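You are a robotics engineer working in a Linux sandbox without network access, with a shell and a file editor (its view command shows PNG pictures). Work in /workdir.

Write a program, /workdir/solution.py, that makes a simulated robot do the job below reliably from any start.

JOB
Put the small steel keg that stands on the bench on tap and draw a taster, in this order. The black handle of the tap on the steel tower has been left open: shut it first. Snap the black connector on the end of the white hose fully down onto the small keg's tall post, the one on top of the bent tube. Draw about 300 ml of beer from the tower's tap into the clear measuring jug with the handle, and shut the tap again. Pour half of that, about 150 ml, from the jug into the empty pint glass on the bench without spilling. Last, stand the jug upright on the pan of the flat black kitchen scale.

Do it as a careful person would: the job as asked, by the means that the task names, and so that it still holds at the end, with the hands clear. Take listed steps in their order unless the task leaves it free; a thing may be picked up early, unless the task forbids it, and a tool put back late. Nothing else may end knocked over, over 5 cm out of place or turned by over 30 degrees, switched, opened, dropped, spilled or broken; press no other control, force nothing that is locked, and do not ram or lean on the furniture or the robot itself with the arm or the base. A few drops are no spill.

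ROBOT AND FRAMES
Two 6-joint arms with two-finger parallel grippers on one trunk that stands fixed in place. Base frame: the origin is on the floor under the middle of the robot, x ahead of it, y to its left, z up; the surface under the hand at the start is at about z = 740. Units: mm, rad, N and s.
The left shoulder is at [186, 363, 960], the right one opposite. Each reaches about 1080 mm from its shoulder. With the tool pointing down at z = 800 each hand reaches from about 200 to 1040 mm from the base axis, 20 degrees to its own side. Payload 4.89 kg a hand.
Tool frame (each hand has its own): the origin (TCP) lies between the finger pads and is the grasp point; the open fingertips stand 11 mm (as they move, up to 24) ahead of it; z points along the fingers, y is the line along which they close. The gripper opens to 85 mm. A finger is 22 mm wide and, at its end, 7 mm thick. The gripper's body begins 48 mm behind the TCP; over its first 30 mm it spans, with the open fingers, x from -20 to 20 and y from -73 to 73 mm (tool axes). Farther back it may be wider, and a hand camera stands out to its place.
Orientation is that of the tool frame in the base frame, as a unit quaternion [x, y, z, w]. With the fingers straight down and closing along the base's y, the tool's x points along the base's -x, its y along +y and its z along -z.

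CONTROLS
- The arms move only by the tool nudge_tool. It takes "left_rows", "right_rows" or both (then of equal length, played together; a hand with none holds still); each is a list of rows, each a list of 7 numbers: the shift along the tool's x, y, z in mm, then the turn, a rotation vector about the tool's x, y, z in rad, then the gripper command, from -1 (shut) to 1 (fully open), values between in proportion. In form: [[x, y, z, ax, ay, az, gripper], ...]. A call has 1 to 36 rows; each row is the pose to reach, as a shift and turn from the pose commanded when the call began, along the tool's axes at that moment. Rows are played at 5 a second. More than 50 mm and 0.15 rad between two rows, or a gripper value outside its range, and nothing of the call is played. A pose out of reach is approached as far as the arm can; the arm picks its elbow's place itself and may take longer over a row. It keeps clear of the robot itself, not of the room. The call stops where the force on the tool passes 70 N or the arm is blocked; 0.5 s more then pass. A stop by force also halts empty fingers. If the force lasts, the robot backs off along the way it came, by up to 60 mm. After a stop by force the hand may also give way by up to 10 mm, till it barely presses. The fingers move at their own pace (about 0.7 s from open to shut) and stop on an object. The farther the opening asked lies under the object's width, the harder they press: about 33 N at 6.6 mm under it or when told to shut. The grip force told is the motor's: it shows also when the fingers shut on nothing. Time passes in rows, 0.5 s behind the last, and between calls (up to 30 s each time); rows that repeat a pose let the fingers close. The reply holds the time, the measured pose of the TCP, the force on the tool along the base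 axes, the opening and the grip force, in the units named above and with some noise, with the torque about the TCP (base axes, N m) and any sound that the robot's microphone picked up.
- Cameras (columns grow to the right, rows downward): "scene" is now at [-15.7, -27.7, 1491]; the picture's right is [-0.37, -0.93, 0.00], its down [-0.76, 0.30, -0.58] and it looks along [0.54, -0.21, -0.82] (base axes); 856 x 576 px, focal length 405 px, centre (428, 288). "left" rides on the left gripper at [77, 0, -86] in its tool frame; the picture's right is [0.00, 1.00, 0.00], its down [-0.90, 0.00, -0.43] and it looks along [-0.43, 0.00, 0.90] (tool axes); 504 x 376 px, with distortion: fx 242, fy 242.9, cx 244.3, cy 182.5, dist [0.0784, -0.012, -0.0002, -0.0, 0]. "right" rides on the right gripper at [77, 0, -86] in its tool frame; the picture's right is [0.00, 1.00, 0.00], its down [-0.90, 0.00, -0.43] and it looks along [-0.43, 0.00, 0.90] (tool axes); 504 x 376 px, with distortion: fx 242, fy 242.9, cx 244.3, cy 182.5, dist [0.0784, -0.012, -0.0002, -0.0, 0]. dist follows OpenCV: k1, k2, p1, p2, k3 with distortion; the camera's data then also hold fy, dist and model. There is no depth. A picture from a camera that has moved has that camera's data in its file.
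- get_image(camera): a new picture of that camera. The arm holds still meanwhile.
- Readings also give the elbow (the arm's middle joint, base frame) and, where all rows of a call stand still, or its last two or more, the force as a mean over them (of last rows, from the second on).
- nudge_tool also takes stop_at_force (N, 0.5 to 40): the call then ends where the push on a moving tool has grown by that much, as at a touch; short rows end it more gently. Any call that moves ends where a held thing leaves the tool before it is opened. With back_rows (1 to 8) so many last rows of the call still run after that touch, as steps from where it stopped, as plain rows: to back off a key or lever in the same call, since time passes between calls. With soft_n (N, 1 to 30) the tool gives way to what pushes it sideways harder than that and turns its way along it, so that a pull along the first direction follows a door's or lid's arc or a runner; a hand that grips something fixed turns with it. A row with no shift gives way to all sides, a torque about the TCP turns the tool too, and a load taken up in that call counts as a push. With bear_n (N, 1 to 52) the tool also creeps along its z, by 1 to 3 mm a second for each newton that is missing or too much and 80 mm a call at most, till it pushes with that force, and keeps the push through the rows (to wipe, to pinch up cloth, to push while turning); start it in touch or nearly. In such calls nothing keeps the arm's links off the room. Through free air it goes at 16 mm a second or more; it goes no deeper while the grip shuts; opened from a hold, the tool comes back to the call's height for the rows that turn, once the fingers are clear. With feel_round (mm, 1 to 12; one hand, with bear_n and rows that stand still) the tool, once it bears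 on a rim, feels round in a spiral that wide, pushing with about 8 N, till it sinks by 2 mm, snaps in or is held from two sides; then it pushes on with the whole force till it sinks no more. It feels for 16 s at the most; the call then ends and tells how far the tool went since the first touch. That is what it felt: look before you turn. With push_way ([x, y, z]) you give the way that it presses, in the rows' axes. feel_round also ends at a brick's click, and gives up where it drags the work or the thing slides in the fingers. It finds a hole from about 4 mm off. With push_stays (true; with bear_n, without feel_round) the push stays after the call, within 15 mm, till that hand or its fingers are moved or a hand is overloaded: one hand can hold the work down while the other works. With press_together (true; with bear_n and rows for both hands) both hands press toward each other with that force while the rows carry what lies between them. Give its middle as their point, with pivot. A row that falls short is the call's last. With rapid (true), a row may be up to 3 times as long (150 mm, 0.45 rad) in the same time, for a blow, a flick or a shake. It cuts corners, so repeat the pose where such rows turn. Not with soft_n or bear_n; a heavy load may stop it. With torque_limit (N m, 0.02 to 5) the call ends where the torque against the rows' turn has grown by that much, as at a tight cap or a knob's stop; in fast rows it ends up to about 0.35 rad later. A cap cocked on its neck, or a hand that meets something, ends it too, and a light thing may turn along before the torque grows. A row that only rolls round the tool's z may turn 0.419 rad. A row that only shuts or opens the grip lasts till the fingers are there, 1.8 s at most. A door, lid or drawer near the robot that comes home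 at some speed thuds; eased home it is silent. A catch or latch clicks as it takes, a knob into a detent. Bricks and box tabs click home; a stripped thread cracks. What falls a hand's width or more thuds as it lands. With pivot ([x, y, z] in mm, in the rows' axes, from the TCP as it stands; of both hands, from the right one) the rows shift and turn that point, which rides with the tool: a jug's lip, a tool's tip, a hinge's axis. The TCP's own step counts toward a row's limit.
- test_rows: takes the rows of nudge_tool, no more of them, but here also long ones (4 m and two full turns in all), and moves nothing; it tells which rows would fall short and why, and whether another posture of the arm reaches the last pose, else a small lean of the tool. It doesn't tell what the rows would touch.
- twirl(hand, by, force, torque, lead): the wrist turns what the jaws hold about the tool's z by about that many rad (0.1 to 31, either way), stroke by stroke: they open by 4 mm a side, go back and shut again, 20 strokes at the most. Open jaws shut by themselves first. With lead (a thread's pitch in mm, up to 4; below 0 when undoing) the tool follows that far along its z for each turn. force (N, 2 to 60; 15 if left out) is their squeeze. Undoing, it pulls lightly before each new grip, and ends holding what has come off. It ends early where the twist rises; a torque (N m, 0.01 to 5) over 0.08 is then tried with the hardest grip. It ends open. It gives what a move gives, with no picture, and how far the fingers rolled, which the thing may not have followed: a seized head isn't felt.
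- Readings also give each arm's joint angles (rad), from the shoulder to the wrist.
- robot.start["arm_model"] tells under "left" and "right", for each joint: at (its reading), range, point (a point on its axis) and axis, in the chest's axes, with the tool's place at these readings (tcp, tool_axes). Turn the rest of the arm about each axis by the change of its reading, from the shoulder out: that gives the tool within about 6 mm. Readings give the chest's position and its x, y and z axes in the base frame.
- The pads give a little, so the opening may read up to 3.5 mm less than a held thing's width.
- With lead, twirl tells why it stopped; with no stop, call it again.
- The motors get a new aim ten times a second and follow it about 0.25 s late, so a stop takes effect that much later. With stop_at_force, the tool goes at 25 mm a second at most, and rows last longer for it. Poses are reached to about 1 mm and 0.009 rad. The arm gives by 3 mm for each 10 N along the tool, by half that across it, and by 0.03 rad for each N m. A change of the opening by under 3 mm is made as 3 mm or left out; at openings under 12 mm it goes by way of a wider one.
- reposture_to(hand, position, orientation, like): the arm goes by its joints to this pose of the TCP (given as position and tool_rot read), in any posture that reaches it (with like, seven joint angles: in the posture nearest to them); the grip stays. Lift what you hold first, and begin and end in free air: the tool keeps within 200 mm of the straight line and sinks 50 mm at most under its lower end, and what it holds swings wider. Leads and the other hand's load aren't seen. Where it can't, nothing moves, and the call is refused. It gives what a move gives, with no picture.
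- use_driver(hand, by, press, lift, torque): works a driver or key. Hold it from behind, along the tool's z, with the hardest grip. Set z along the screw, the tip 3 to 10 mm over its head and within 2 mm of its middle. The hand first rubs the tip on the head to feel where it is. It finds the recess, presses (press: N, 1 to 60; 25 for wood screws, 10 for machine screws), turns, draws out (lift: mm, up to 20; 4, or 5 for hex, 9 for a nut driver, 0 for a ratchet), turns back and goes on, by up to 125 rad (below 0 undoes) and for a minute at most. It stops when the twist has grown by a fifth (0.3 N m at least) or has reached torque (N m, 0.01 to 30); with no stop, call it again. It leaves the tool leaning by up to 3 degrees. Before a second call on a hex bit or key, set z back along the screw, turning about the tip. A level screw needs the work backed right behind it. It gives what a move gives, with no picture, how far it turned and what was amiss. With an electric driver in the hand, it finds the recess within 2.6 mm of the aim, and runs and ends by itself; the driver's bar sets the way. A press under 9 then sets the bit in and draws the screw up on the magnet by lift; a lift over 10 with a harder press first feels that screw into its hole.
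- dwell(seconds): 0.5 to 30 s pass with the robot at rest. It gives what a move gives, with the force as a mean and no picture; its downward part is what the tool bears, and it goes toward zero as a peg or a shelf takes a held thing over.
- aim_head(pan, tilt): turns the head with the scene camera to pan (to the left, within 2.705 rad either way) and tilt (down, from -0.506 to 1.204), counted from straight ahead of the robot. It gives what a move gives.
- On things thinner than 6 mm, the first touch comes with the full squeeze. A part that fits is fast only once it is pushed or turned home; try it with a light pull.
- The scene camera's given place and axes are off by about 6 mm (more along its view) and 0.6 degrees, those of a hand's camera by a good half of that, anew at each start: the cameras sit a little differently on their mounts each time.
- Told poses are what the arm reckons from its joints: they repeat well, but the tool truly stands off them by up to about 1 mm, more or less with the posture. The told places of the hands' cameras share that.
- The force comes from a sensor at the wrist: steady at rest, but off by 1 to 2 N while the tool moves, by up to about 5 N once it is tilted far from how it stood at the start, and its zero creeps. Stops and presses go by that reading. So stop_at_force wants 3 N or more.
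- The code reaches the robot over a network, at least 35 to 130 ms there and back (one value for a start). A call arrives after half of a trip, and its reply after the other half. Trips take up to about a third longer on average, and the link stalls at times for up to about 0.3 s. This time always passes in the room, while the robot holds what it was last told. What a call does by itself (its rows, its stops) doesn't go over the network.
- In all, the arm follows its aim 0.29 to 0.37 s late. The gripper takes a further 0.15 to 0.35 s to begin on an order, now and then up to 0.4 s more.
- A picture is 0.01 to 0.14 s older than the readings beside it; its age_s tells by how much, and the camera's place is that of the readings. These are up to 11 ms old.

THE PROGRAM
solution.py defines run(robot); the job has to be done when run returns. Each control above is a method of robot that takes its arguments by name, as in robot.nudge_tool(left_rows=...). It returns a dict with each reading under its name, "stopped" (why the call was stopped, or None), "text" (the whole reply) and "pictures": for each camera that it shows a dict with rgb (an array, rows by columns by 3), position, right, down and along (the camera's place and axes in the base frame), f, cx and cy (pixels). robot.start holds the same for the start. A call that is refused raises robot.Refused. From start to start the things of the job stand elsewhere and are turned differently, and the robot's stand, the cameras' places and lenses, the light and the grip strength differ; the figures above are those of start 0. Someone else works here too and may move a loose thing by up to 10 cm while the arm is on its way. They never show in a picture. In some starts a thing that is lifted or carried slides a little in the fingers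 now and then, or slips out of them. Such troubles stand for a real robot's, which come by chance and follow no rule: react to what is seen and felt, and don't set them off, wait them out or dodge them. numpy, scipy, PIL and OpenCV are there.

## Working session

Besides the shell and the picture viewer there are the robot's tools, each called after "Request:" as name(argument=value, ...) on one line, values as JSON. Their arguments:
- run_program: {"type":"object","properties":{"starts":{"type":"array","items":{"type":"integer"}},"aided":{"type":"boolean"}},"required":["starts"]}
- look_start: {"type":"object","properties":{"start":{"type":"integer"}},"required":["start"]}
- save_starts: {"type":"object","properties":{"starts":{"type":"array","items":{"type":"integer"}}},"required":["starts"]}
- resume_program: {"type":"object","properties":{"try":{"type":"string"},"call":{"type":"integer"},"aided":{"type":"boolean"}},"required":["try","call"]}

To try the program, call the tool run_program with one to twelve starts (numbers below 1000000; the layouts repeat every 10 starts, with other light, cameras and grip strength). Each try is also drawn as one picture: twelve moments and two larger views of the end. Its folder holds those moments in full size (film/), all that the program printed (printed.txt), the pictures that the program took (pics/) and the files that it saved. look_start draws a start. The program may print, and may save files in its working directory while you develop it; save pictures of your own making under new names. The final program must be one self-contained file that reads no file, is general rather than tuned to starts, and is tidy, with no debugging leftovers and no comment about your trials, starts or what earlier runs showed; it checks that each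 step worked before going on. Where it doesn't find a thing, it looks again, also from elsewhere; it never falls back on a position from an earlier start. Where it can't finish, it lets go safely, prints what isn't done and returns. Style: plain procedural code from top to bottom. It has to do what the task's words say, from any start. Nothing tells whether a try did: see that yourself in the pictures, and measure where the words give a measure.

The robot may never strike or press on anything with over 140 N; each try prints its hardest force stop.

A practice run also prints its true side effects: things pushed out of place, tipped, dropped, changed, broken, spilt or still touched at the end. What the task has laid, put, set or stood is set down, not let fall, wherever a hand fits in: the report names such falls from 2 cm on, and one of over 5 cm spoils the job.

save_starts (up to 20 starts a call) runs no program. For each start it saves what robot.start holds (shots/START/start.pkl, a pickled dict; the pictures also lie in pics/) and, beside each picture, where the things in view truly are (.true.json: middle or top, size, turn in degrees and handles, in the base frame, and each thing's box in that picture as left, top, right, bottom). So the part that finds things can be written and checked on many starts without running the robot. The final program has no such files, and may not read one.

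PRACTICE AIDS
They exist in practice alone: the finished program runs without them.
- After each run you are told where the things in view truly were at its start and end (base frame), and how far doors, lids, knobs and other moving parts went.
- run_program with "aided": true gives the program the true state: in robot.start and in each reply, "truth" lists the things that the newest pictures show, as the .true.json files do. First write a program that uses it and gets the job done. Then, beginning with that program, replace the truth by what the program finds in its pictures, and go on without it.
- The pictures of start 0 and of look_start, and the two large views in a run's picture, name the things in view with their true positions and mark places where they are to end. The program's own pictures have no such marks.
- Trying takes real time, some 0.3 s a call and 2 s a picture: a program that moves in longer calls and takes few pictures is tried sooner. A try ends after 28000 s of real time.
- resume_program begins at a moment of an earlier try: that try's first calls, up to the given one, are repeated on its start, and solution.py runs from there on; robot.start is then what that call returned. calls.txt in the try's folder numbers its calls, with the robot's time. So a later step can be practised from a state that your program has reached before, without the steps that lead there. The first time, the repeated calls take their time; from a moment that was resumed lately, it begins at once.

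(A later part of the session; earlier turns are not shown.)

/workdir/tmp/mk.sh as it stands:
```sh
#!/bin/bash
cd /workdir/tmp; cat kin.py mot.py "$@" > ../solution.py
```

```bash
cd /workdir/src; ls -la; cat mk.sh; cat a_motion.py
```

```text
total 96
drwxr-xr-x 2 agent agent  4096 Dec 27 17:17 .
drwxr-xr-x 8 agent agent  4096 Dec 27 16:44 ..
-rw-r--r-- 1 agent agent 11000 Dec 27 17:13 a_motion.py
-rw-r--r-- 1 agent agent   989 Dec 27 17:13 b_look.py
-rw-r--r-- 1 agent agent  4702 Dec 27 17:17 c_stub.py
-rw-r--r-- 1 agent agent 16897 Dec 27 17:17 d_steps.py
-rw-r--r-- 1 agent agent  1084 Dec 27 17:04 e10.py
-rw-r--r-- 1 agent agent  1262 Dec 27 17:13 e11.py
-rw-r--r-- 1 agent agent  1951 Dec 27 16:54 e9.py
-rwxr-xr-x 1 agent agent    55 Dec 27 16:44 mk.sh
-rw-r--r-- 1 agent agent  5067 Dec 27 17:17 mock.py
-rw-r--r-- 1 agent agent  1181 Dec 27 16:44 t1.py
-rw-r--r-- 1 agent agent   833 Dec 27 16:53 t2.py
-rw-r--r-- 1 agent agent   720 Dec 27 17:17 t3.py
-rw-r--r-- 1 agent agent  1229 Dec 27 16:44 x_dbg.py
-rw-r--r-- 1 agent agent  2192 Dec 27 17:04 x_jug.py
#!/bin/bash
cd /workdir/src; cat "$@" > ../solution.py
"""Puts the small keg on tap, draws 300 ml, pours half of it into the pint glass and stands the jug on the scale."""
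import cv2
import numpy as np
from scipy.optimize import least_squares
from scipy.spatial.transform import Rotation

X, Y, Z = np.eye(3)
BENCH = 740.0

# The arms
SIDE = {'left': -1, 'right': 1}
ARM_BASE = {'left': np.array([60.0, 420, 960]), 'right': np.array([60.0, -420, 960])}
UPPER_ARM, FOREARM, WRIST_OFFSET, WRIST_LINK, TOOL_LENGTH = 425.0, 392.0, 134.0, 100.0, 242.0
JOINT_LOW = np.array([-2.9, -1.6, 0.25, -1.1, 0.2, -3.0])
JOINT_HIGH = np.array([2.9, 1.9, 2.82, 4.7, 2.9, 3.0])
HAND_BALLS = np.array([[0, 0, -110, 45], [0, 35, -60, 40], [0, -35, -60, 40], [0, 38, -15, 22], [0, -38, -15, 22],
                       [0, 25, 8, 18], [0, -25, 8, 18], [80, 0, -92, 26], [60, 0, -120, 22]], float)
CAMERA_AT = np.array([77.0, 0, -86])
CLEAR_VIEW = 0.16

# The things: heights above the bench or their own foot, and sizes
TAP_HEIGHT, TAP_OPEN, TAP_GRIP, SPOUT_AHEAD, TRAY_HEIGHT = 283.0, 0.56, 78.0, 40.0, 18.0
KEG_RADIUS, KEG_HEIGHT = 113.0, 315.0
PLUG_RADIUS, PLUG_GRIP, PLUG_DEPTH = 12.5, 14.0, 24.0
JUG_HEIGHT, JUG_RADIUS, JUG_LIP, JUG_GRIP = 145.0, 59.0, 71.0, np.array([79.0, 0, 113])
JUG_BALLS = np.array([[*(radius * np.array([np.cos(a), np.sin(a)])), z, 22] for a in np.arange(6) * np.pi / 3
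                      for z, radius in ((15, 30), (70, 34), (125, 38))]
                     + [[-58, 0, 135, 14], [95, 0, 35, 16], [95, 0, 80, 16]])
GLASS_HEIGHT, GLASS_RADIUS = 150.0, 42.0
PAN_HEIGHT = 18.0

readings = {}
aims = {}
grips = {}
loads = {}
obstacles = {}
found = {}


# ---------------------------------------------------------------- geometry

def unit(v):
    return np.asarray(v, float) / np.linalg.norm(v)


def heading(angle):
    return np.array([np.cos(angle), np.sin(angle), 0])


def turn(axis, angle):
    return cv2.Rodrigues(unit(axis) * angle)[0]


def frame(z, x):
    """Axes with the given z, and with x as near to the given one as it can be."""
    z = unit(z)
    x = unit(x - z * (z @ x))
    return np.column_stack([x, np.cross(z, x), z])


def turn_between(first, second):
    return Rotation.from_matrix(first.T @ second).as_rotvec()


# ---------------------------------------------------------------- kinematics and clearance

def forward(hand, q):
    """The tool's place and axes at these joint angles, and the corners of the arm from the shoulder out."""
    out, across = heading(SIDE[hand] * q[0]), SIDE[hand] * heading(SIDE[hand] * q[0] + np.pi / 2)
    pitch = q[1] + q[2] - q[3]
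    link = np.cos(pitch) * out - np.sin(pitch) * Z
    z = np.cos(q[4]) * across - np.sin(q[4]) * (np.sin(pitch) * out + np.cos(pitch) * Z)
    elbow = ARM_BASE[hand] + UPPER_ARM * (np.sin(q[1]) * out + np.cos(q[1]) * Z)
    wrist = elbow + FOREARM * (np.sin(q[1] + q[2]) * out + np.cos(q[1] + q[2]) * Z)
    centre = wrist + WRIST_OFFSET * across + WRIST_LINK * link
    corners = [ARM_BASE[hand] + WRIST_OFFSET * across, elbow + WRIST_OFFSET * across, elbow, wrist,
               wrist + WRIST_OFFSET * across, centre]
    return centre + TOOL_LENGTH * z, frame(z, turn(z, SIDE[hand] * q[5]) @ -link), corners


def inverse(hand, place, axes):
    """The joint angles for a pose in the arm's usual posture, or None if it is out of reach."""
    side, z = SIDE[hand], axes[:, 2]
    centre = place - TOOL_LENGTH * z - ARM_BASE[hand]
    if np.hypot(*centre[:2]) <= WRIST_OFFSET:
        return None
    yaw = np.arctan2(centre[1], centre[0]) - side * np.arcsin(WRIST_OFFSET / np.hypot(*centre[:2]))
    out, across = heading(yaw), side * heading(yaw + np.pi / 2)
    pitch = np.arctan2(-z @ out, -z[2])
    link = np.cos(pitch) * out - np.sin(pitch) * Z
    wrist = centre - WRIST_LINK * link
    fold = ((wrist @ out) ** 2 + wrist[2] ** 2 - UPPER_ARM ** 2 - FOREARM ** 2) / (2 * UPPER_ARM * FOREARM)
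    if abs(fold) > 1:
        return None
    elbow = np.arccos(fold)
    shoulder = np.arctan2(wrist @ out, wrist[2]) - np.arctan2(FOREARM * np.sin(elbow), UPPER_ARM + FOREARM * fold)
    q = np.array([side * yaw, shoulder, elbow, (shoulder + elbow - pitch + 1.3) % (2 * np.pi) - 1.3,
                  np.arccos(np.clip(across @ z, -1, 1)),
                  side * np.arctan2(np.cross(axes[:, 0], link) @ z, -link @ axes[:, 0])])
    return q if np.all((q > JOINT_LOW) & (q < JOINT_HIGH)) else None


def joints(hand):
    return np.delete(np.array(readings[hand + '_joint angles'], float), 2)


def rod(start, end, radius, count):
    return np.column_stack([np.linspace(start, end, count), np.full(count, radius)])


def arm_balls(hand, q, load):
    """Balls (x, y, z, radius) that cover the upper arm, the forearm, and the wrist with the hand and its load."""
    place, axes, (shoulder, outer_elbow, elbow, wrist, knee, centre) = forward(hand, q)
    carried = HAND_BALLS if load is None else np.vstack([HAND_BALLS, load])
    far = np.vstack([rod(wrist, knee, 48, 3), rod(1.2 * knee - 0.2 * centre, centre, 46, 3),
                     rod(centre - 20 * axes[:, 2], centre + 90 * axes[:, 2], 46, 3),
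                     np.column_stack([place + carried[:, :3] @ axes.T, carried[:, 3]])])
    return rod(shoulder, outer_elbow, 62, 8), rod(elbow, wrist, 48, 8), far


def gap_between(first, second):
    apart = np.linalg.norm(first[:, None, :3] - second[None, :, :3], axis=2)
    return (apart - first[:, None, 3] - second[None, :, 3]).min()


def clearance(hand, q, load=None, ignore=()):
    """The least gap between the arm with its load and the bench, the known things on it and the robot itself."""
    if q is None:
        return -np.inf
    upper, fore, far = arm_balls(hand, q, load)
    other = 'left' if hand == 'right' else 'right'
    balls = np.vstack([fore, far])
    columns = [(*base[:2], 75, 0, 1030) for base in ARM_BASE.values()] + [(-60, 0, 110, 0, 1580)]
    columns = np.array(columns + [c for name in obstacles if name not in ignore for c in obstacles[name]])
    aside = np.linalg.norm(balls[:, None, :2] - columns[:, :2], axis=2) - columns[:, 2]
    above = np.maximum(balls[:, 2:3] - columns[:, 4], columns[:, 3] - balls[:, 2:3])
    outside = np.where((aside > 0) & (above > 0), np.hypot(aside, above), np.maximum(aside, above))
    return min((outside - balls[:, 3:]).min(), (balls[:, 2] - balls[:, 3]).min() - BENCH, gap_between(far, upper),
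               gap_between(far[9:], fore[:-1]), gap_between(balls, np.vstack(arm_balls(other, joints(other), None))))


# ---------------------------------------------------------------- motion

def note(reply):
    readings.update(reply)
    return reply


def pose(hand):
    return np.array(readings[hand + '_position'], float), Rotation.from_quat(readings[hand + '_tool_rot']).as_matrix()


def play(robot, hand, poses, **options):
    """Runs the tool through the poses, a row each. False if it was stopped on the way."""
    while poses:
        place, axes = aims[hand]
        rows = [[*(axes.T @ (p - place)), *turn_between(axes, r), grips[hand]] for p, r in poses[:36]]
        rows = rows[:next((k for k, row in enumerate(rows) if np.linalg.norm(row[3:6]) > 2.2), len(rows))]
        reply = note(robot.nudge_tool(**{hand + '_rows': np.array(rows).tolist()}, **options))
        cut_short = bool(reply['stopped']) or 'out of reach' in reply['text']
        aims[hand] = pose(hand) if cut_short or 'bear_n' in options else poses[len(rows) - 1]
        if cut_short:
            return False
        poses = poses[len(rows):]
    return True


def line(start, end, step):
    """Poses from start to end on a straight line, at most step mm apart."""
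    swing = turn_between(start[1], end[1])
    count = int(max(np.linalg.norm(end[0] - start[0]) / step, np.linalg.norm(swing) / min(0.11, step / 200))) + 1
    return [(start[0] + (end[0] - start[0]) * k / count, start[1] @ cv2.Rodrigues(swing * k / count)[0])
            for k in range(1, count + 1)]


def glide(robot, hand, place, axes=None, step=25, **options):
    end = (place, aims[hand][1] if axes is None else axes)
    return play(robot, hand, line(aims[hand], end, step) + [end], **options)


def set_grip(robot, hand, width):
    grips[hand] = width / 42.5 - 1
    play(robot, hand, [aims[hand]] * 4)


def joint_path(hand, corners, step):
    path = []
    for start, end in zip(corners, corners[1:]):
        places, axes = zip(*[forward(hand, q)[:2] for q in np.linspace(start, end, 9)])
        count = int(8 * max(np.linalg.norm(np.diff(places, axis=0), axis=1).max() / step,
                            max(np.linalg.norm(turn_between(a, b)) for a, b in zip(axes, axes[1:])) / 0.11)) + 1
        path += list(np.linspace(start, end, count + 1)[1:])
    return path


def plan_route(hand, start, goal, step):
    """A path in joint angles that keeps clear of all that is known, directly or by a detour, and its least gap."""
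    def shifted(q, shift):
        place, axes, _ = forward(hand, q)
        return inverse(hand, place + shift, axes)

    load = loads.get(hand)
    wanted = min(35, clearance(hand, start, load) - 3, clearance(hand, goal, load) - 3)
    shifts = sorted((np.array([ahead, 0, up]) for up in (0, 80, 160, 260, 380) for ahead in (0, 90, -90, -180, -280)),
                    key=np.linalg.norm)[1:]
    shares = [[0.5], [0], [1], [0.25], [0.75], [0, 1], [0.25, 0.75]]
    detours = [[]] + [[shifted(start + (goal - start) * share, shift) for share in some]
                      for shift in shifts for some in shares]
    best = None, -np.inf
    for via in detours:
        if all(q is not None for q in via):
            path = joint_path(hand, [start, *via, goal], step)
            gap = min(clearance(hand, q, load) for q in path)
            best = max(best, (path, gap), key=lambda option: option[1])
            if gap >= wanted:
                break
    return best


def route_to(hand, place, axes, step):
    """Poses that take the tool through free air to this pose, or None if there is no clear way."""
    start, goal = inverse(hand, *aims[hand]), inverse(hand, place, axes)
    if goal is None:
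        return None
    start = joints(hand) if start is None else start
    path, gap = plan_route(hand, start, goal, step)
    if gap < min(5, clearance(hand, start, loads.get(hand)) - 5):
        return None
    poses = [forward(hand, q)[:2] for q in path]
    return line(aims[hand], poses[0], 48) + poses[1:]


def travel(robot, hand, place, axes, step=42):
    poses = route_to(hand, place, axes, step)
    return poses is not None and play(robot, hand, poses + poses[-1:])


def trim(robot, hand):
    """Takes up what is left between the pose aimed at and the pose reached."""
    wanted, reached = aims[hand], pose(hand)
    aims[hand] = reached
    if np.linalg.norm(wanted[0] - reached[0]) < 15:
        glide(robot, hand, *wanted)


def park(robot, hand):
    return travel(robot, hand, np.array([330.0, -430 * SIDE[hand], 1330]), frame(-Z, -X))


def require(condition, trouble):
    if not condition:
        raise RuntimeError(trouble)
```

```bash
cd /workdir/src; cat b_look.py c_stub.py d_steps.py e11.py x_dbg.py
```

```text
# ---------------------------------------------------------------- looking

def picture(robot, camera):
    return note(robot.get_image(camera=camera))['pictures'][camera]


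def overview(robot, pan=-0.1):
    note(robot.aim_head(pan=pan, tilt=0.95))
    note(robot.dwell(seconds=0.5))
    return picture(robot, 'scene')


def look_at(robot, hand, target, distance, azimuths, elevation):
    """A picture of the target from the first of these directions where the hand has room, or None."""
    for azimuth in azimuths:
        sight = np.cos(elevation) * heading(azimuth) - np.sin(elevation) * Z
        for roll in (0, 0.8, -0.8, 1.6, -1.6, np.pi):
            axes = frame(sight, -heading(azimuth) - Z) @ turn(Z, roll) @ turn(Y, CLEAR_VIEW)
            place = target - distance * sight - axes @ CAMERA_AT
            if clearance(hand, inverse(hand, place, axes), loads.get(hand)) > 30 and travel(robot, hand, place, axes):
                return picture(robot, hand)
    return None


import pickle
DATA=[]
def keep(tag,pic):
    if pic is None: print('NO VIEW',tag); return
    n=len(DATA); cv2.imwrite('d%03d.png'%n,pic['rgb'][...,::-1])
    DATA.append(dict(tag=tag,pic={k:v for k,v in pic.items() if k!='rgb'},truth=things(),r={k:v for k,v in readings.items() if k not in('pictures','truth','text','arm_model')},found=pickle.loads(pickle.dumps(found))))
    pickle.dump(DATA,open('data.pkl','wb'))
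def off():
    if 'off' not in found: found['off']=np.array([*offset(None),0.])
    return found['off']
def offset(robot): return np.array(things()['small keg cap']['centre'][:2])-[508,-45]
def survey(robot):
    off(); keep('overview',overview(robot)); keep('parkL',picture(robot,'left')); keep('parkR',picture(robot,'right')); picture(robot,'scene')
    found['keg']=np.array([508,-45,BENCH])+off(); found['tap']=np.array([820,150,1023.])+off(),np.eye(3)
    obstacles['keg']=[(*found['keg'][:2],122,0,1065),(*found['keg'][:2],70,0,1220)]
    mark_tap(); jug_truth(); glass_truth()
def jug_truth():
    t=things()['measuring jug']; a=np.radians(t['yaw']); mark_jug(np.array(t['centre'][:2]+[t['foot_top_z'][0]],float)-15.5*heading(a),a)
def glass_truth():
    mark_glass(np.array(things()['pint glass']['centre'][:2]+[890.]))
def find_tap(robot):
    for az in ([-0.6,-0.4],[0.25,0.1]): keep('tap',look_at(robot,'left',found['tap'][0]-20*X-10*Z,270,az,0.75))
    keep('tray',look_at(robot,'left',found['tap'][0]-50*X-250*Z,420,[-0.3,0],1.1))
    return tap_angle(robot)
def tap_angle(robot):
    keep('tapangle',look_at(robot,'left',found['tap'][0]+40*Z,250,[-0.6,-0.4],0.75)); return np.radians(things()['tap handle']['now'])
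def find_post(robot):
    u=unit([-0.23,-0.17,0.96]); tip=np.array([483.7,-67.7,1180])+30.8*u+off(); found['post']=tip,u
    obstacles['keg'][1:]=[(*found['keg'][:2],60,0,1115),(*tip[:2],22,0,tip[2])]
    for az in ([1.0,1.2,0.8],[1.9,2.0,1.8]): keep('postfar',look_at(robot,'right',tip-30*Z,250,az,0.45))
    R=insert_axes()
    for d in ((0,-55,-80),(0,30,-80)):
        require(travel(robot,'right',tip+R@d,R),'view'); keep('post',picture(robot,'right'))
    glide(robot,'right',tip+R@[10,0,-45]); keep('post',picture(robot,'right')); glide(robot,'right',tip+R@[0,0,-90])
def find_plug(robot):
    keep('plugscene',overview(robot))
    t=things().get('black beer disconnect') or dict(centre=np.array([373,-265,752])+off())
    keep('plug',look_at(robot,'right',np.array(t['centre'],float),240,[0,0.5,-0.5],1.5)); T=things()
    a=np.radians(T['black beer disconnect']['yaw']+90); c=np.array(T['black beer disconnect collar']['centre'],float); c[2]=752.5
    return c+10.5*heading(a),-heading(a)
def check_plug(robot,mouth,up):
    keep('plugnear',picture(robot,'right')); T=things()
    a=np.radians(T['black beer disconnect']['yaw']+90); c=np.array(T['black beer disconnect collar']['centre'],float); c[2]=752.5
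    return c+10.5*heading(a),-heading(a)
def plug_in_hand(robot):
    keep('plughand',picture(robot,'right')); p,R=pose('right'); t=things().get('black beer disconnect collar')
    if t is None: return found['plug']
    c=R.T@(np.array(t['centre'])-p); print('plug in hand',c,readings['right_width']); c[1]=0
    return c-10.5*X,X
def plug_seated(robot):
    keep('seated',picture(robot,'right')); t=things().get('black beer disconnect collar'); print('seated',t and np.array(t['centre'])-off()); return True
def find_jug(robot,hand):
    foot,a=found['jug']
    keep('jug',look_at(robot,hand,foot+JUG_HEIGHT*Z,260,[a+np.pi,a+2.4,a-2.4,0,1,-1],1.25 if foot[2]>750 else 1.45)); jug_truth()
def check_jug(robot,hand):
    keep('jugnear',picture(robot,hand)); jug_truth()
def jug_in_hand(robot,hand):
    keep('jughand',picture(robot,hand)); t=things().get('measuring jug'); p,R=pose(hand); side=found['side']
    if t is None or readings[hand+'_width']<35: return None
    G=frame(-Z,side*Y); c=G@R.T@(np.array(t['centre'])-p)+JUG_GRIP-[15.5,0,72.5]; print('[%.0f: %.0f %.0f %.0f t%d w%.1f]'%(readings['time_s'],*c,t['tilt'],readings[hand+'_width']),end=' ')
    J=turn(Y,-np.radians(2)); return J.T@(JUG_GRIP-[0,0,c[2]+72.5])+72.5*Z,J.T@G
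def find_glass(robot):
    keep('glass',look_at(robot,'left',found['glass'],250,[0,0.7,-0.7,1.5,-1.5,3],1.45)); glass_truth()
def check_glass(robot):
    keep('glasshold',picture(robot,'left')); keep('glassscene',picture(robot,'scene'))
    if 'pint glass' in things(): glass_truth()
def find_scale(robot):
    keep('scale',look_at(robot,'right',np.array([358,-470,758.])+off(),380,[0,0.5,-0.5],1.45)); found['pan']=np.array(things()['kitchen scale pan']['top'],float)
def bare_bench(spots):
    s=spots-off(); return (s[:,0]>265)&(s[:,0]<640)&(s[:,1]>-330)&(s[:,1]<530)&~((s[:,0]>440)&(s[:,1]>170))


# ---------------------------------------------------------------- what is known to be in the way

def mark_tap():
    pivot, axes = found['tap']
    def column(ahead, aside, radius, bottom, top):
        return (*(pivot + axes @ [ahead, aside, 0])[:2], radius, pivot[2] + bottom, pivot[2] + top)

    obstacles['tap'] = [column(75, 0, 45, -300, 40), column(10, 0, 28, -50, 110), column(-25, 0, 32, 20, 105)]
    obstacles['spout'] = [column(-SPOUT_AHEAD + 5, 0, 14, -80, -10)]
    obstacles['back of the bench'] = [column(70, side * aside, 100, -300, 240) for side in (1, -1)
                                      for aside in range(230, 700, 80)]


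def mark_jug(foot, angle):
    found['jug'] = foot, angle
    obstacles['jug'] = [(*foot[:2], JUG_RADIUS + 8, 0, foot[2] + JUG_HEIGHT),
                        (*(foot + 85 * heading(angle))[:2], 20, 0, foot[2] + JUG_HEIGHT - 12)]


def mark_glass(rim):
    found['glass'] = rim
    obstacles['glass'] = [(*rim[:2], GLASS_RADIUS + 2, 0, rim[2])]


def force(hand):
    return np.array(readings[hand + '_contact_force'], float)


# ---------------------------------------------------------------- the tap

def tap_pose(angle):
    pivot, axes = found['tap']
    lever = axes @ turn(-Y, angle)
    return pivot + TAP_GRIP * lever[:, 2], lever @ frame([np.cos(1.0), 0, -np.sin(1.0)], -Z)


def tap_swing(start, end):
    return [tap_pose(angle) for angle in np.linspace(start, end, 7)[1:]]


def take_tap(robot, angle):
    """Grips the handle, and corrects the tap's place by the sideways force that the grip brings."""
    place, axes = tap_pose(angle)
    grips['left'] = 0.3
    require(travel(robot, 'left', place - 75 * axes[:, 2], axes), 'there is no way to the tap')
    trim(robot, 'left')
    require(glide(robot, 'left', place, stop_at_force=12), 'the hand met something before the tap handle')
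    free = force('left')
    set_grip(robot, 'left', 0)
    require(12 < readings['left_width'] < 28, 'the fingers missed the tap handle')
    shift = np.clip((force('left') - free) @ axes[:, 1] / 6.7, -5, 5) * axes[:, 1]
    print('tap shift',shift,readings['left_width'])
    found['tap'] = found['tap'][0] + shift, found['tap'][1]
    return free


def leave_tap(robot):
    set_grip(robot, 'left', 55)
    place, axes = aims['left']
    glide(robot, 'left', place - 75 * axes[:, 2])


def shut_tap(robot, angle):
    for _ in range(3):
        free=take_tap(robot, angle)
        play(robot, 'left', tap_swing(angle, TAP_SHUT) + [tap_pose(TAP_SHUT)])
        print('shut force',force('left')-free)
        leave_tap(robot)
        angle = tap_angle(robot)
        if angle < 0.07:
            return
    raise RuntimeError('the tap does not shut')


def run_tap(robot, seconds):
    take_tap(robot, 0)
    found['tap open'] = True
    play(robot, 'left', tap_swing(0, TAP_OPEN - 0.03))
    opened = readings['time_s']
    while seconds - (readings['time_s'] - opened) > 5.5:
        note(robot.dwell(seconds=min(4.0, seconds - (readings['time_s'] - opened) - 4.0)))
    wait = max(0, round((seconds - (readings['time_s'] - opened)) * 5))
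    play(robot, 'left', [aims['left']] * wait + tap_swing(TAP_OPEN - 0.03, TAP_SHUT))
    print('flow time',readings['time_s']-opened)
    leave_tap(robot)
    angle = tap_angle(robot)
    if angle >= 0.07:
        shut_tap(robot, angle)
    found['tap open'] = False


TAP_SHUT = -0.045


# ---------------------------------------------------------------- the connector

def insert_axes():
    """Tool axes at the post: x along it, and z the way that leaves elbow and wrist farthest from stretched."""
    tip, axis = found['post']
    def ease(axes):
        q = inverse('right', tip + 60 * axis, axes)
        return -1 if q is None else min(q[2], 1.5 * q[4])

    return max((frame(np.cross(np.cross(axis, heading(a)), axis), axis) for a in np.radians(np.arange(100, 180, 5))),
               key=ease)


def plug_pose(height, aside=(0, 0)):
    """The tool's pose that holds the connector's mouth this far above the post's tip."""
    (tip, axis), (mouth, up) = found['post'], found['plug']
    axes = insert_axes()
    target = tip + height * axis + axes[:, 1:] @ aside
    axes = axes @ frame(X, Y) @ frame(up, Y).T
    return target - axes @ mouth, axes


def take_plug(robot):
    """Picks the connector off the bench by its collar, with the camera toward its top."""
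    grips['right'] = 0.1
    mouth, up = find_plug(robot)
    for _ in range(3):
        place, axes = mouth + PLUG_GRIP * up + 14 * Z, frame(-Z, up)
        require(travel(robot, 'right', place + 55 * Z, axes), 'there is no way to the connector')
        trim(robot, 'right')
        before = mouth
        mouth, up = check_plug(robot, mouth, up)
        if np.linalg.norm(mouth - before) < 10:
            break
    place, axes = mouth + PLUG_GRIP * up + 14 * Z, frame(-Z, up)
    glide(robot, 'right', place + 25 * Z, axes)
    glide(robot, 'right', place + 2 * Z, step=8, stop_at_force=10)
    glide(robot, 'right', place - 10 * Z, step=1, stop_at_force=4)
    show('right','touch')
    glide(robot, 'right', pose('right')[0] + 3 * Z, axes)
    set_grip(robot, 'right', 0)
    show('right','grip')
    found['plug'] = axes.T @ (mouth - pose('right')[0]) * [1, 0, 1], X
    return holds_plug()


def holds_plug():
    return 17 < readings['right_width'] < 30


def bring_plug(robot):
    """Stands the connector up while it is still low over the bench, then lifts it over the post."""
    loads['right'] = np.array([[15.0, 0, 12, 25], [-5, 0, 12, 16]])
    place, axes = aims['right']
    above, upright = plug_pose(45)
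    away = unit((place - found['keg']) * [1, 1, 0])
    low = found['keg'] + max(240, (place - found['keg']) @ away) * away + 170 * Z
    return (glide(robot, 'right', place + 35 * Z) and travel(robot, 'right', low, upright)
            and travel(robot, 'right', above, upright) and holds_plug())


def seat_plug(robot):
    """Feels for the post with the connector's mouth and pushes it home. True once the snap is heard."""
    axis = found['post'][1]
    for aside in ((0, 0), (0, 0), (0, 3.5), (0, -3.5), (3, 0), (-3, 0), (0, 6), (0, -6)):
        found['plug'] = plug_in_hand(robot)
        glide(robot, 'right', *plug_pose(25, aside))
        glide(robot, 'right', *plug_pose(4, aside), step=8)
        trim(robot, 'right')
        way = (aims['right'][1].T @ -axis).tolist()
        play(robot, 'right', [aims['right']] * 10, bear_n=10, feel_round=3, push_way=way)
        show('right','feel'); print('depth',(plug_pose(0)[0] - pose('right')[0]) @ axis)
        for push in (24, 30):
            if 'snap' not in readings['text'] and (plug_pose(0)[0] - pose('right')[0]) @ axis > 4 and holds_plug():
                play(robot, 'right', [aims['right']] * 20, bear_n=push, push_way=way)
                show('right','push'); print('depth',(plug_pose(0)[0] - pose('right')[0]) @ axis)
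        if 'snap' in readings['text']:
            return True
        glide(robot, 'right', aims['right'][0] + 45 * axis, step=8)
        if not holds_plug():
            return False
    return False


def connect_keg(robot):
    find_post(robot)
    for _ in range(5):
        require(park(robot, 'right'), 'the right arm cannot get out of the way')
        if take_plug(robot) and bring_plug(robot) and seat_plug(robot):
            break
        show('right','LOST')
        loads.pop('right', None)
        glide(robot, 'right', aims['right'][0] + 60 * Z)
    else:
        raise RuntimeError('the connector is not on the post')
    loads.pop('right', None)
    set_grip(robot, 'right', 55)
    place, axes = aims['right']
    glide(robot, 'right', place - 70 * axes[:, 2])
    require(plug_seated(robot), 'the connector does not sit on the post')
    tip, axis = found['post']
    obstacles['keg'][2:] = [(*(tip + 20 * axis)[:2], 25, 0, tip[2] + 45), (*(tip - 80 * axes[:, 1])[:2], 55, 0, tip[2] + 30)]
    park(robot, 'right')


# ---------------------------------------------------------------- the jug

def fresh_hold(side):
    """The tool's pose in the jug's frame: one finger inside the rim, the other outside the handle."""
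    return JUG_GRIP, frame(-Z, side * Y)


def hold_pose(foot, axes, hold):
    return foot + axes @ hold[0], axes @ hold[1]


def jug_load(hold):
    return np.column_stack([(JUG_BALLS[:, :3] - hold[0]) @ hold[1], JUG_BALLS[:, 3]])


def room_for(hand, jug_poses, hold, ignore=()):
    """The least gap while the hand holds the jug at these poses in turn."""
    path = [inverse(hand, *hold_pose(foot, axes, hold)) for foot, axes in jug_poses]
    if any(q is None for q in path) or (len(path) > 1 and np.abs(np.diff(path, axis=0)).max() > 0.5):
        return -np.inf
    return min(clearance(hand, q, jug_load(hold), ('jug', *ignore)) for q in path)


def standing(foot, angle):
    return foot, frame(Z, heading(angle))


def take_jug(robot, hand):
    """Grips the jug where it stands and lifts it a little. False if it is not held well."""
    grips[hand] = 0.75
    find_jug(robot, hand)
    for _ in range(3):
        foot, angle = found['jug']
        found['side'] = max((1, -1), key=lambda side: room_for(
            hand, [standing(foot + rise * Z, angle) for rise in (50, 80)], fresh_hold(side), ['spout']))
        place, axes = hold_pose(*standing(foot, angle), fresh_hold(found['side']))
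        require(travel(robot, hand, place + 80 * Z + 25 * heading(angle), axes), 'there is no way to the jug')
        trim(robot, hand)
        check_jug(robot, hand)
        if np.linalg.norm(found['jug'][0] - foot) < 15:
            break
    place, axes = hold_pose(*standing(*found['jug']), fresh_hold(found['side']))
    glide(robot, hand, place + 60 * Z, axes)
    if not glide(robot, hand, place, step=15, stop_at_force=8):
        show(hand,'BLOCKED')
        glide(robot, hand, place + 80 * Z)
        return False
    set_grip(robot, hand, 0)
    if not 42 < readings[hand + '_width'] < 56:
        show(hand,'MISSED')
        set_grip(robot, hand, 75)
        glide(robot, hand, place + 80 * Z)
        return False
    obstacles.pop('jug')
    found['hold'] = fresh_hold(found['side'])
    loads[hand] = jug_load(found['hold'])
    return carry(robot, hand, line(aims[hand], (place + 24 * Z, axes), 10))


def carry(robot, hand, poses):
    """Moves the jug in short legs with a look at it after each. False once it has slid too far or has gone."""
    if poses is None:
        return False
    for leg in np.array_split(np.arange(len(poses)), -(-len(poses) // 12)):
        went = play(robot, hand, [poses[k] for k in leg])
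        hold = jug_in_hand(robot, hand)
        if not went: show(hand,'CARRYSTOP')
        if hold is None:
            return False
        found['hold'], loads[hand] = hold, jug_load(hold)
        if not went or hold[0][2] - JUG_GRIP[2] > 12:
            return False
    return True


def lower_jug(robot, hand, foot, angle):
    """Sets the jug down from just above this place, by touch, and takes the hand off it."""
    place, axes = hold_pose(*standing(foot, angle), found['hold'])
    if glide(robot, hand, place + 8 * Z, axes, step=5, stop_at_force=7):
        glide(robot, hand, place - 12 * Z, step=2, stop_at_force=7)
    show(hand,'set')
    set_grip(robot, hand, 72)
    loads.pop(hand)
    glide(robot, hand, aims[hand][0] + 60 * Z)
    mark_jug(foot, angle)


def free_spots(hands):
    """Places and headings for the jug on bare bench where these hands have room, the nearest first."""
    here = aims[hands[0]][0]
    spots = np.array([[x, y, BENCH] for x in range(200, 900, 25) for y in range(-700, 700, 25)])
    spots = spots[bare_bench(spots)]
    now = aims[hands[0]][1] @ found['hold'][1].T @ X
    for foot in spots[np.argsort(np.linalg.norm(spots - here, axis=1))]:
        for swing in (0, 0.5, -0.5, 1, -1, 1.6, -1.6, 2.3, -2.3):
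            angle = np.arctan2(now[1], now[0]) + swing
            raised = [standing(foot + 50 * Z, angle)]
            if room_for(hands[0], raised, found['hold']) > 25 and all(
                    max(room_for(hand, raised, fresh_hold(side)) for side in (1, -1)) > 30 for hand in hands[1:]):
                yield foot, angle
                break


def rest_jug(robot, hand, others=()):
    """Frees the hand: stands the jug on the nearest free place or, if it has gone, opens and draws back."""
    if hand not in loads:
        return
    for foot, angle in free_spots([hand, *others]):
        if readings[hand + '_width'] < 35:
            break
        if travel(robot, hand, *hold_pose(*standing(foot + 40 * Z, angle), found['hold']), step=35):
            found['hold'] = jug_in_hand(robot, hand) or found['hold']
            lower_jug(robot, hand, foot, angle)
            return
    show(hand,'GONE')
    loads.pop(hand)
    glide(robot, hand, aims[hand][0] + 80 * Z)
    park(robot, hand); keep('overview',overview(robot)); jug_truth()


def under_tap(angle, out):
    """The jug's foot with the spout over its far half, or drawn out from there by its handle."""
    pivot, axes = found['tap']
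    return (pivot - SPOUT_AHEAD * axes[:, 0]) * [1, 1, 0] + (22 + out) * heading(angle) + (BENCH + TRAY_HEIGHT) * Z


def jug_to_tray(robot):
    for _ in range(8):
        if take_jug(robot, 'left'):
            angle = max(np.radians(np.arange(100, 230, 10)), key=lambda a: min(
                room_for('left', [standing(under_tap(a, out) + 60 * Z, a) for out in (0, 50, 100)], found['hold'], ['spout', 'tap']),
                max(room_for('left', [standing(under_tap(a, 0) + 60 * Z, a)], fresh_hold(found['side']), ['spout', 'tap']), 0),
                room_for('left', [standing(under_tap(a, 100) + 60 * Z, a)], found['hold'])))
            print('tray heading',np.degrees(angle))
            def at(out, rise):
                return hold_pose(*standing(under_tap(angle, out) + rise * Z, angle), found['hold'])

            if (carry(robot, 'left', route_to('left', *at(100, 45), 35))
                    and carry(robot, 'left', line(aims['left'], at(75, 22), 25) + line(at(75, 22), at(0, 22), 20))):
                lower_jug(robot, 'left', under_tap(angle, 0), angle)
                glide(robot, 'left', aims['left'][0] + 30 * Z + 30 * heading(angle))
                check_jug(robot, 'left')
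                if np.linalg.norm((found['jug'][0] - under_tap(angle, 0))[:2]) < 14:
                    return
        rest_jug(robot, 'left')
    raise RuntimeError('the jug does not stand under the tap')


def pour_pose(angle, tilt):
    """The jug's pose, its handle along angle, tilted by so many degrees with its lip at the glass."""
    axes = frame(Z, heading(angle)) @ turn(Y, -np.radians(tilt))
    back = np.interp(tilt, [0, 30, 52, 60, 90], [80, 48, 14, 12, 10])
    rise = np.interp(tilt, [0, 30, 52, 62, 90], [55, 52, 36, 28, 24])
    return found['glass'] + back * heading(angle) + rise * Z - axes @ [-JUG_LIP, 0, JUG_HEIGHT], axes


def leave_tray(robot):
    foot, angle = found['jug']
    return foot[2] < BENCH + 5 or carry(robot, 'left', line(aims['left'], (aims['left'][0] + 95 * heading(angle), aims['left'][1]), 20))


def pour_half(robot):
    find_glass(robot)
    for _ in range(8):
        if take_jug(robot, 'left') and leave_tray(robot):
            rooms = {a: room_for('left', [pour_pose(a, tilt) for tilt in range(0, 85, 6)], found['hold'], ['glass'])
                     for a in np.arange(24) * np.pi / 12}
            now = found['jug'][1]
            angle = max(rooms, key=lambda a: min(rooms[a], 45) + 3 * np.cos(a - now))
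            print('pour heading',np.degrees(angle),rooms[angle])
            if carry(robot, 'left', route_to('left', *hold_pose(*pour_pose(angle, 0), found['hold']), 35)):
                check_glass(robot)
                if carry(robot, 'left', [hold_pose(*pour_pose(angle, tilt), found['hold']) for tilt in range(0, 51, 5)]):
                    pour(robot, angle)
                    return
                play(robot, 'left', [hold_pose(*pour_pose(angle, tilt), found['hold']) for tilt in range(50, -1, -5)])
        rest_jug(robot, 'left')
    raise RuntimeError('nothing is poured')


def jug_to_scale(robot):
    rest_jug(robot, 'left', ['right'])
    park(robot, 'left')
    find_scale(robot)
    for _ in range(8):
        if take_jug(robot, 'right'):
            pan, now = found['pan'], found['jug'][1]
            angle = max(np.arange(24) * np.pi / 12, key=lambda a: 3 * np.cos(a - now) + min(
                40, room_for('right', [standing(pan + 50 * Z, a)], found['hold'])))
            if carry(robot, 'right', route_to('right', *hold_pose(*standing(pan + 45 * Z, angle), found['hold']), 35)):
                lower_jug(robot, 'right', pan, angle)
                find_jug(robot, 'right')
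                if np.linalg.norm((found['jug'][0] - pan)[:2]) < 20:
                    return
        rest_jug(robot, 'right')
    raise RuntimeError('the jug is not on the scale')


def pour(robot,angle):
    def at(t): return hold_pose(*pour_pose(angle,t),found['hold'])
    def F(n):
        out=[readings['left_contact_force'][2]]
        for k in range(n): note(robot.dwell(seconds=0.5)); out.append(readings['left_mean force'][2])
        return np.array(out)
    play(robot,'left',[at(53),at(56),at(56)]); print('\n56',F(2))
    for t in range(58,76,2):
        play(robot,'left',[at(t)]); print(t,readings['time_s'],F(4))
    jug_in_hand(robot,'left'); keep('pourscene',picture(robot,'scene'))
    play(robot,'left',[at(t) for t in range(70,-1,-5)]); found['hold']=jug_in_hand(robot,'left')
def run(robot):
    boot(robot); off()
    try:
        require(park(robot,'left') and park(robot,'right'),'park'); survey(robot)
        shut_tap(robot,find_tap(robot)); park(robot,'left')
        connect_keg(robot); keep('overview',overview(robot))
        jug_to_tray(robot); run_tap(robot,7.0)
        keep('level',look_at(robot,'left',found['jug'][0]+45*Z,330,[-0.7,-0.4,-1,0],0.75))
        pour_half(robot); jug_to_scale(robot); keep('display',look_at(robot,'right',found['pan']-90*X,300,[0,0.5,-0.5],1.5)); park(robot,'right'); keep('overview',overview(robot))
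    except RuntimeError as e: print('FAILED',e); show('left'); show('right')
np.set_printoptions(precision=2,suppress=True,linewidth=150)
def boot(robot):
    note(robot.start)
    for h in SIDE: aims[h]=pose(h); grips[h]=1.0
def show(h,tag=''):
    r=readings; print(tag,r['time_s'],'p',r[h+'_position'],'F',r[h+'_contact_force'],r.get(h+'_mean force') or '','M',r[h+'_moment'],'w',r[h+'_width'],(r['stopped'] or '')[:100],[l for l in r['text'].split('\n') if l.startswith('heard') or 'reach' in l] or '')
def snap(robot,cam):
    note(robot.dwell(seconds=0.5)); return note(robot.get_image(camera=cam))['pictures'][cam]
def things():
    T=readings.get('truth',[]); T=T['things'] if isinstance(T,dict) else T
    return {t['name']:t for t in T}
def truth(robot,name='measuring jug',cam='scene'):
    note(robot.get_image(camera=cam)); t=things().get(name)
    print('   T',t and {k:v for k,v in t.items() if k not in('box','size','name')}); return t
def known(off=np.zeros(2)):
    o={'keg':[(508,-45,120,0,1065),(508,-45,60,0,1110),(478,-72,25,0,1260),(415,-125,55,0,1240)],
       'tap':[(895,150,45,0,1060),(830,150,28,945,1130),(785,150,14,940,1010)],
       'back':[(890,y,100,0,1260) for y in (330,410,490,570)]}
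    for k,v in o.items(): obstacles[k]=[(c[0]+off[0],c[1]+off[1],*c[2:]) for c in v]
```

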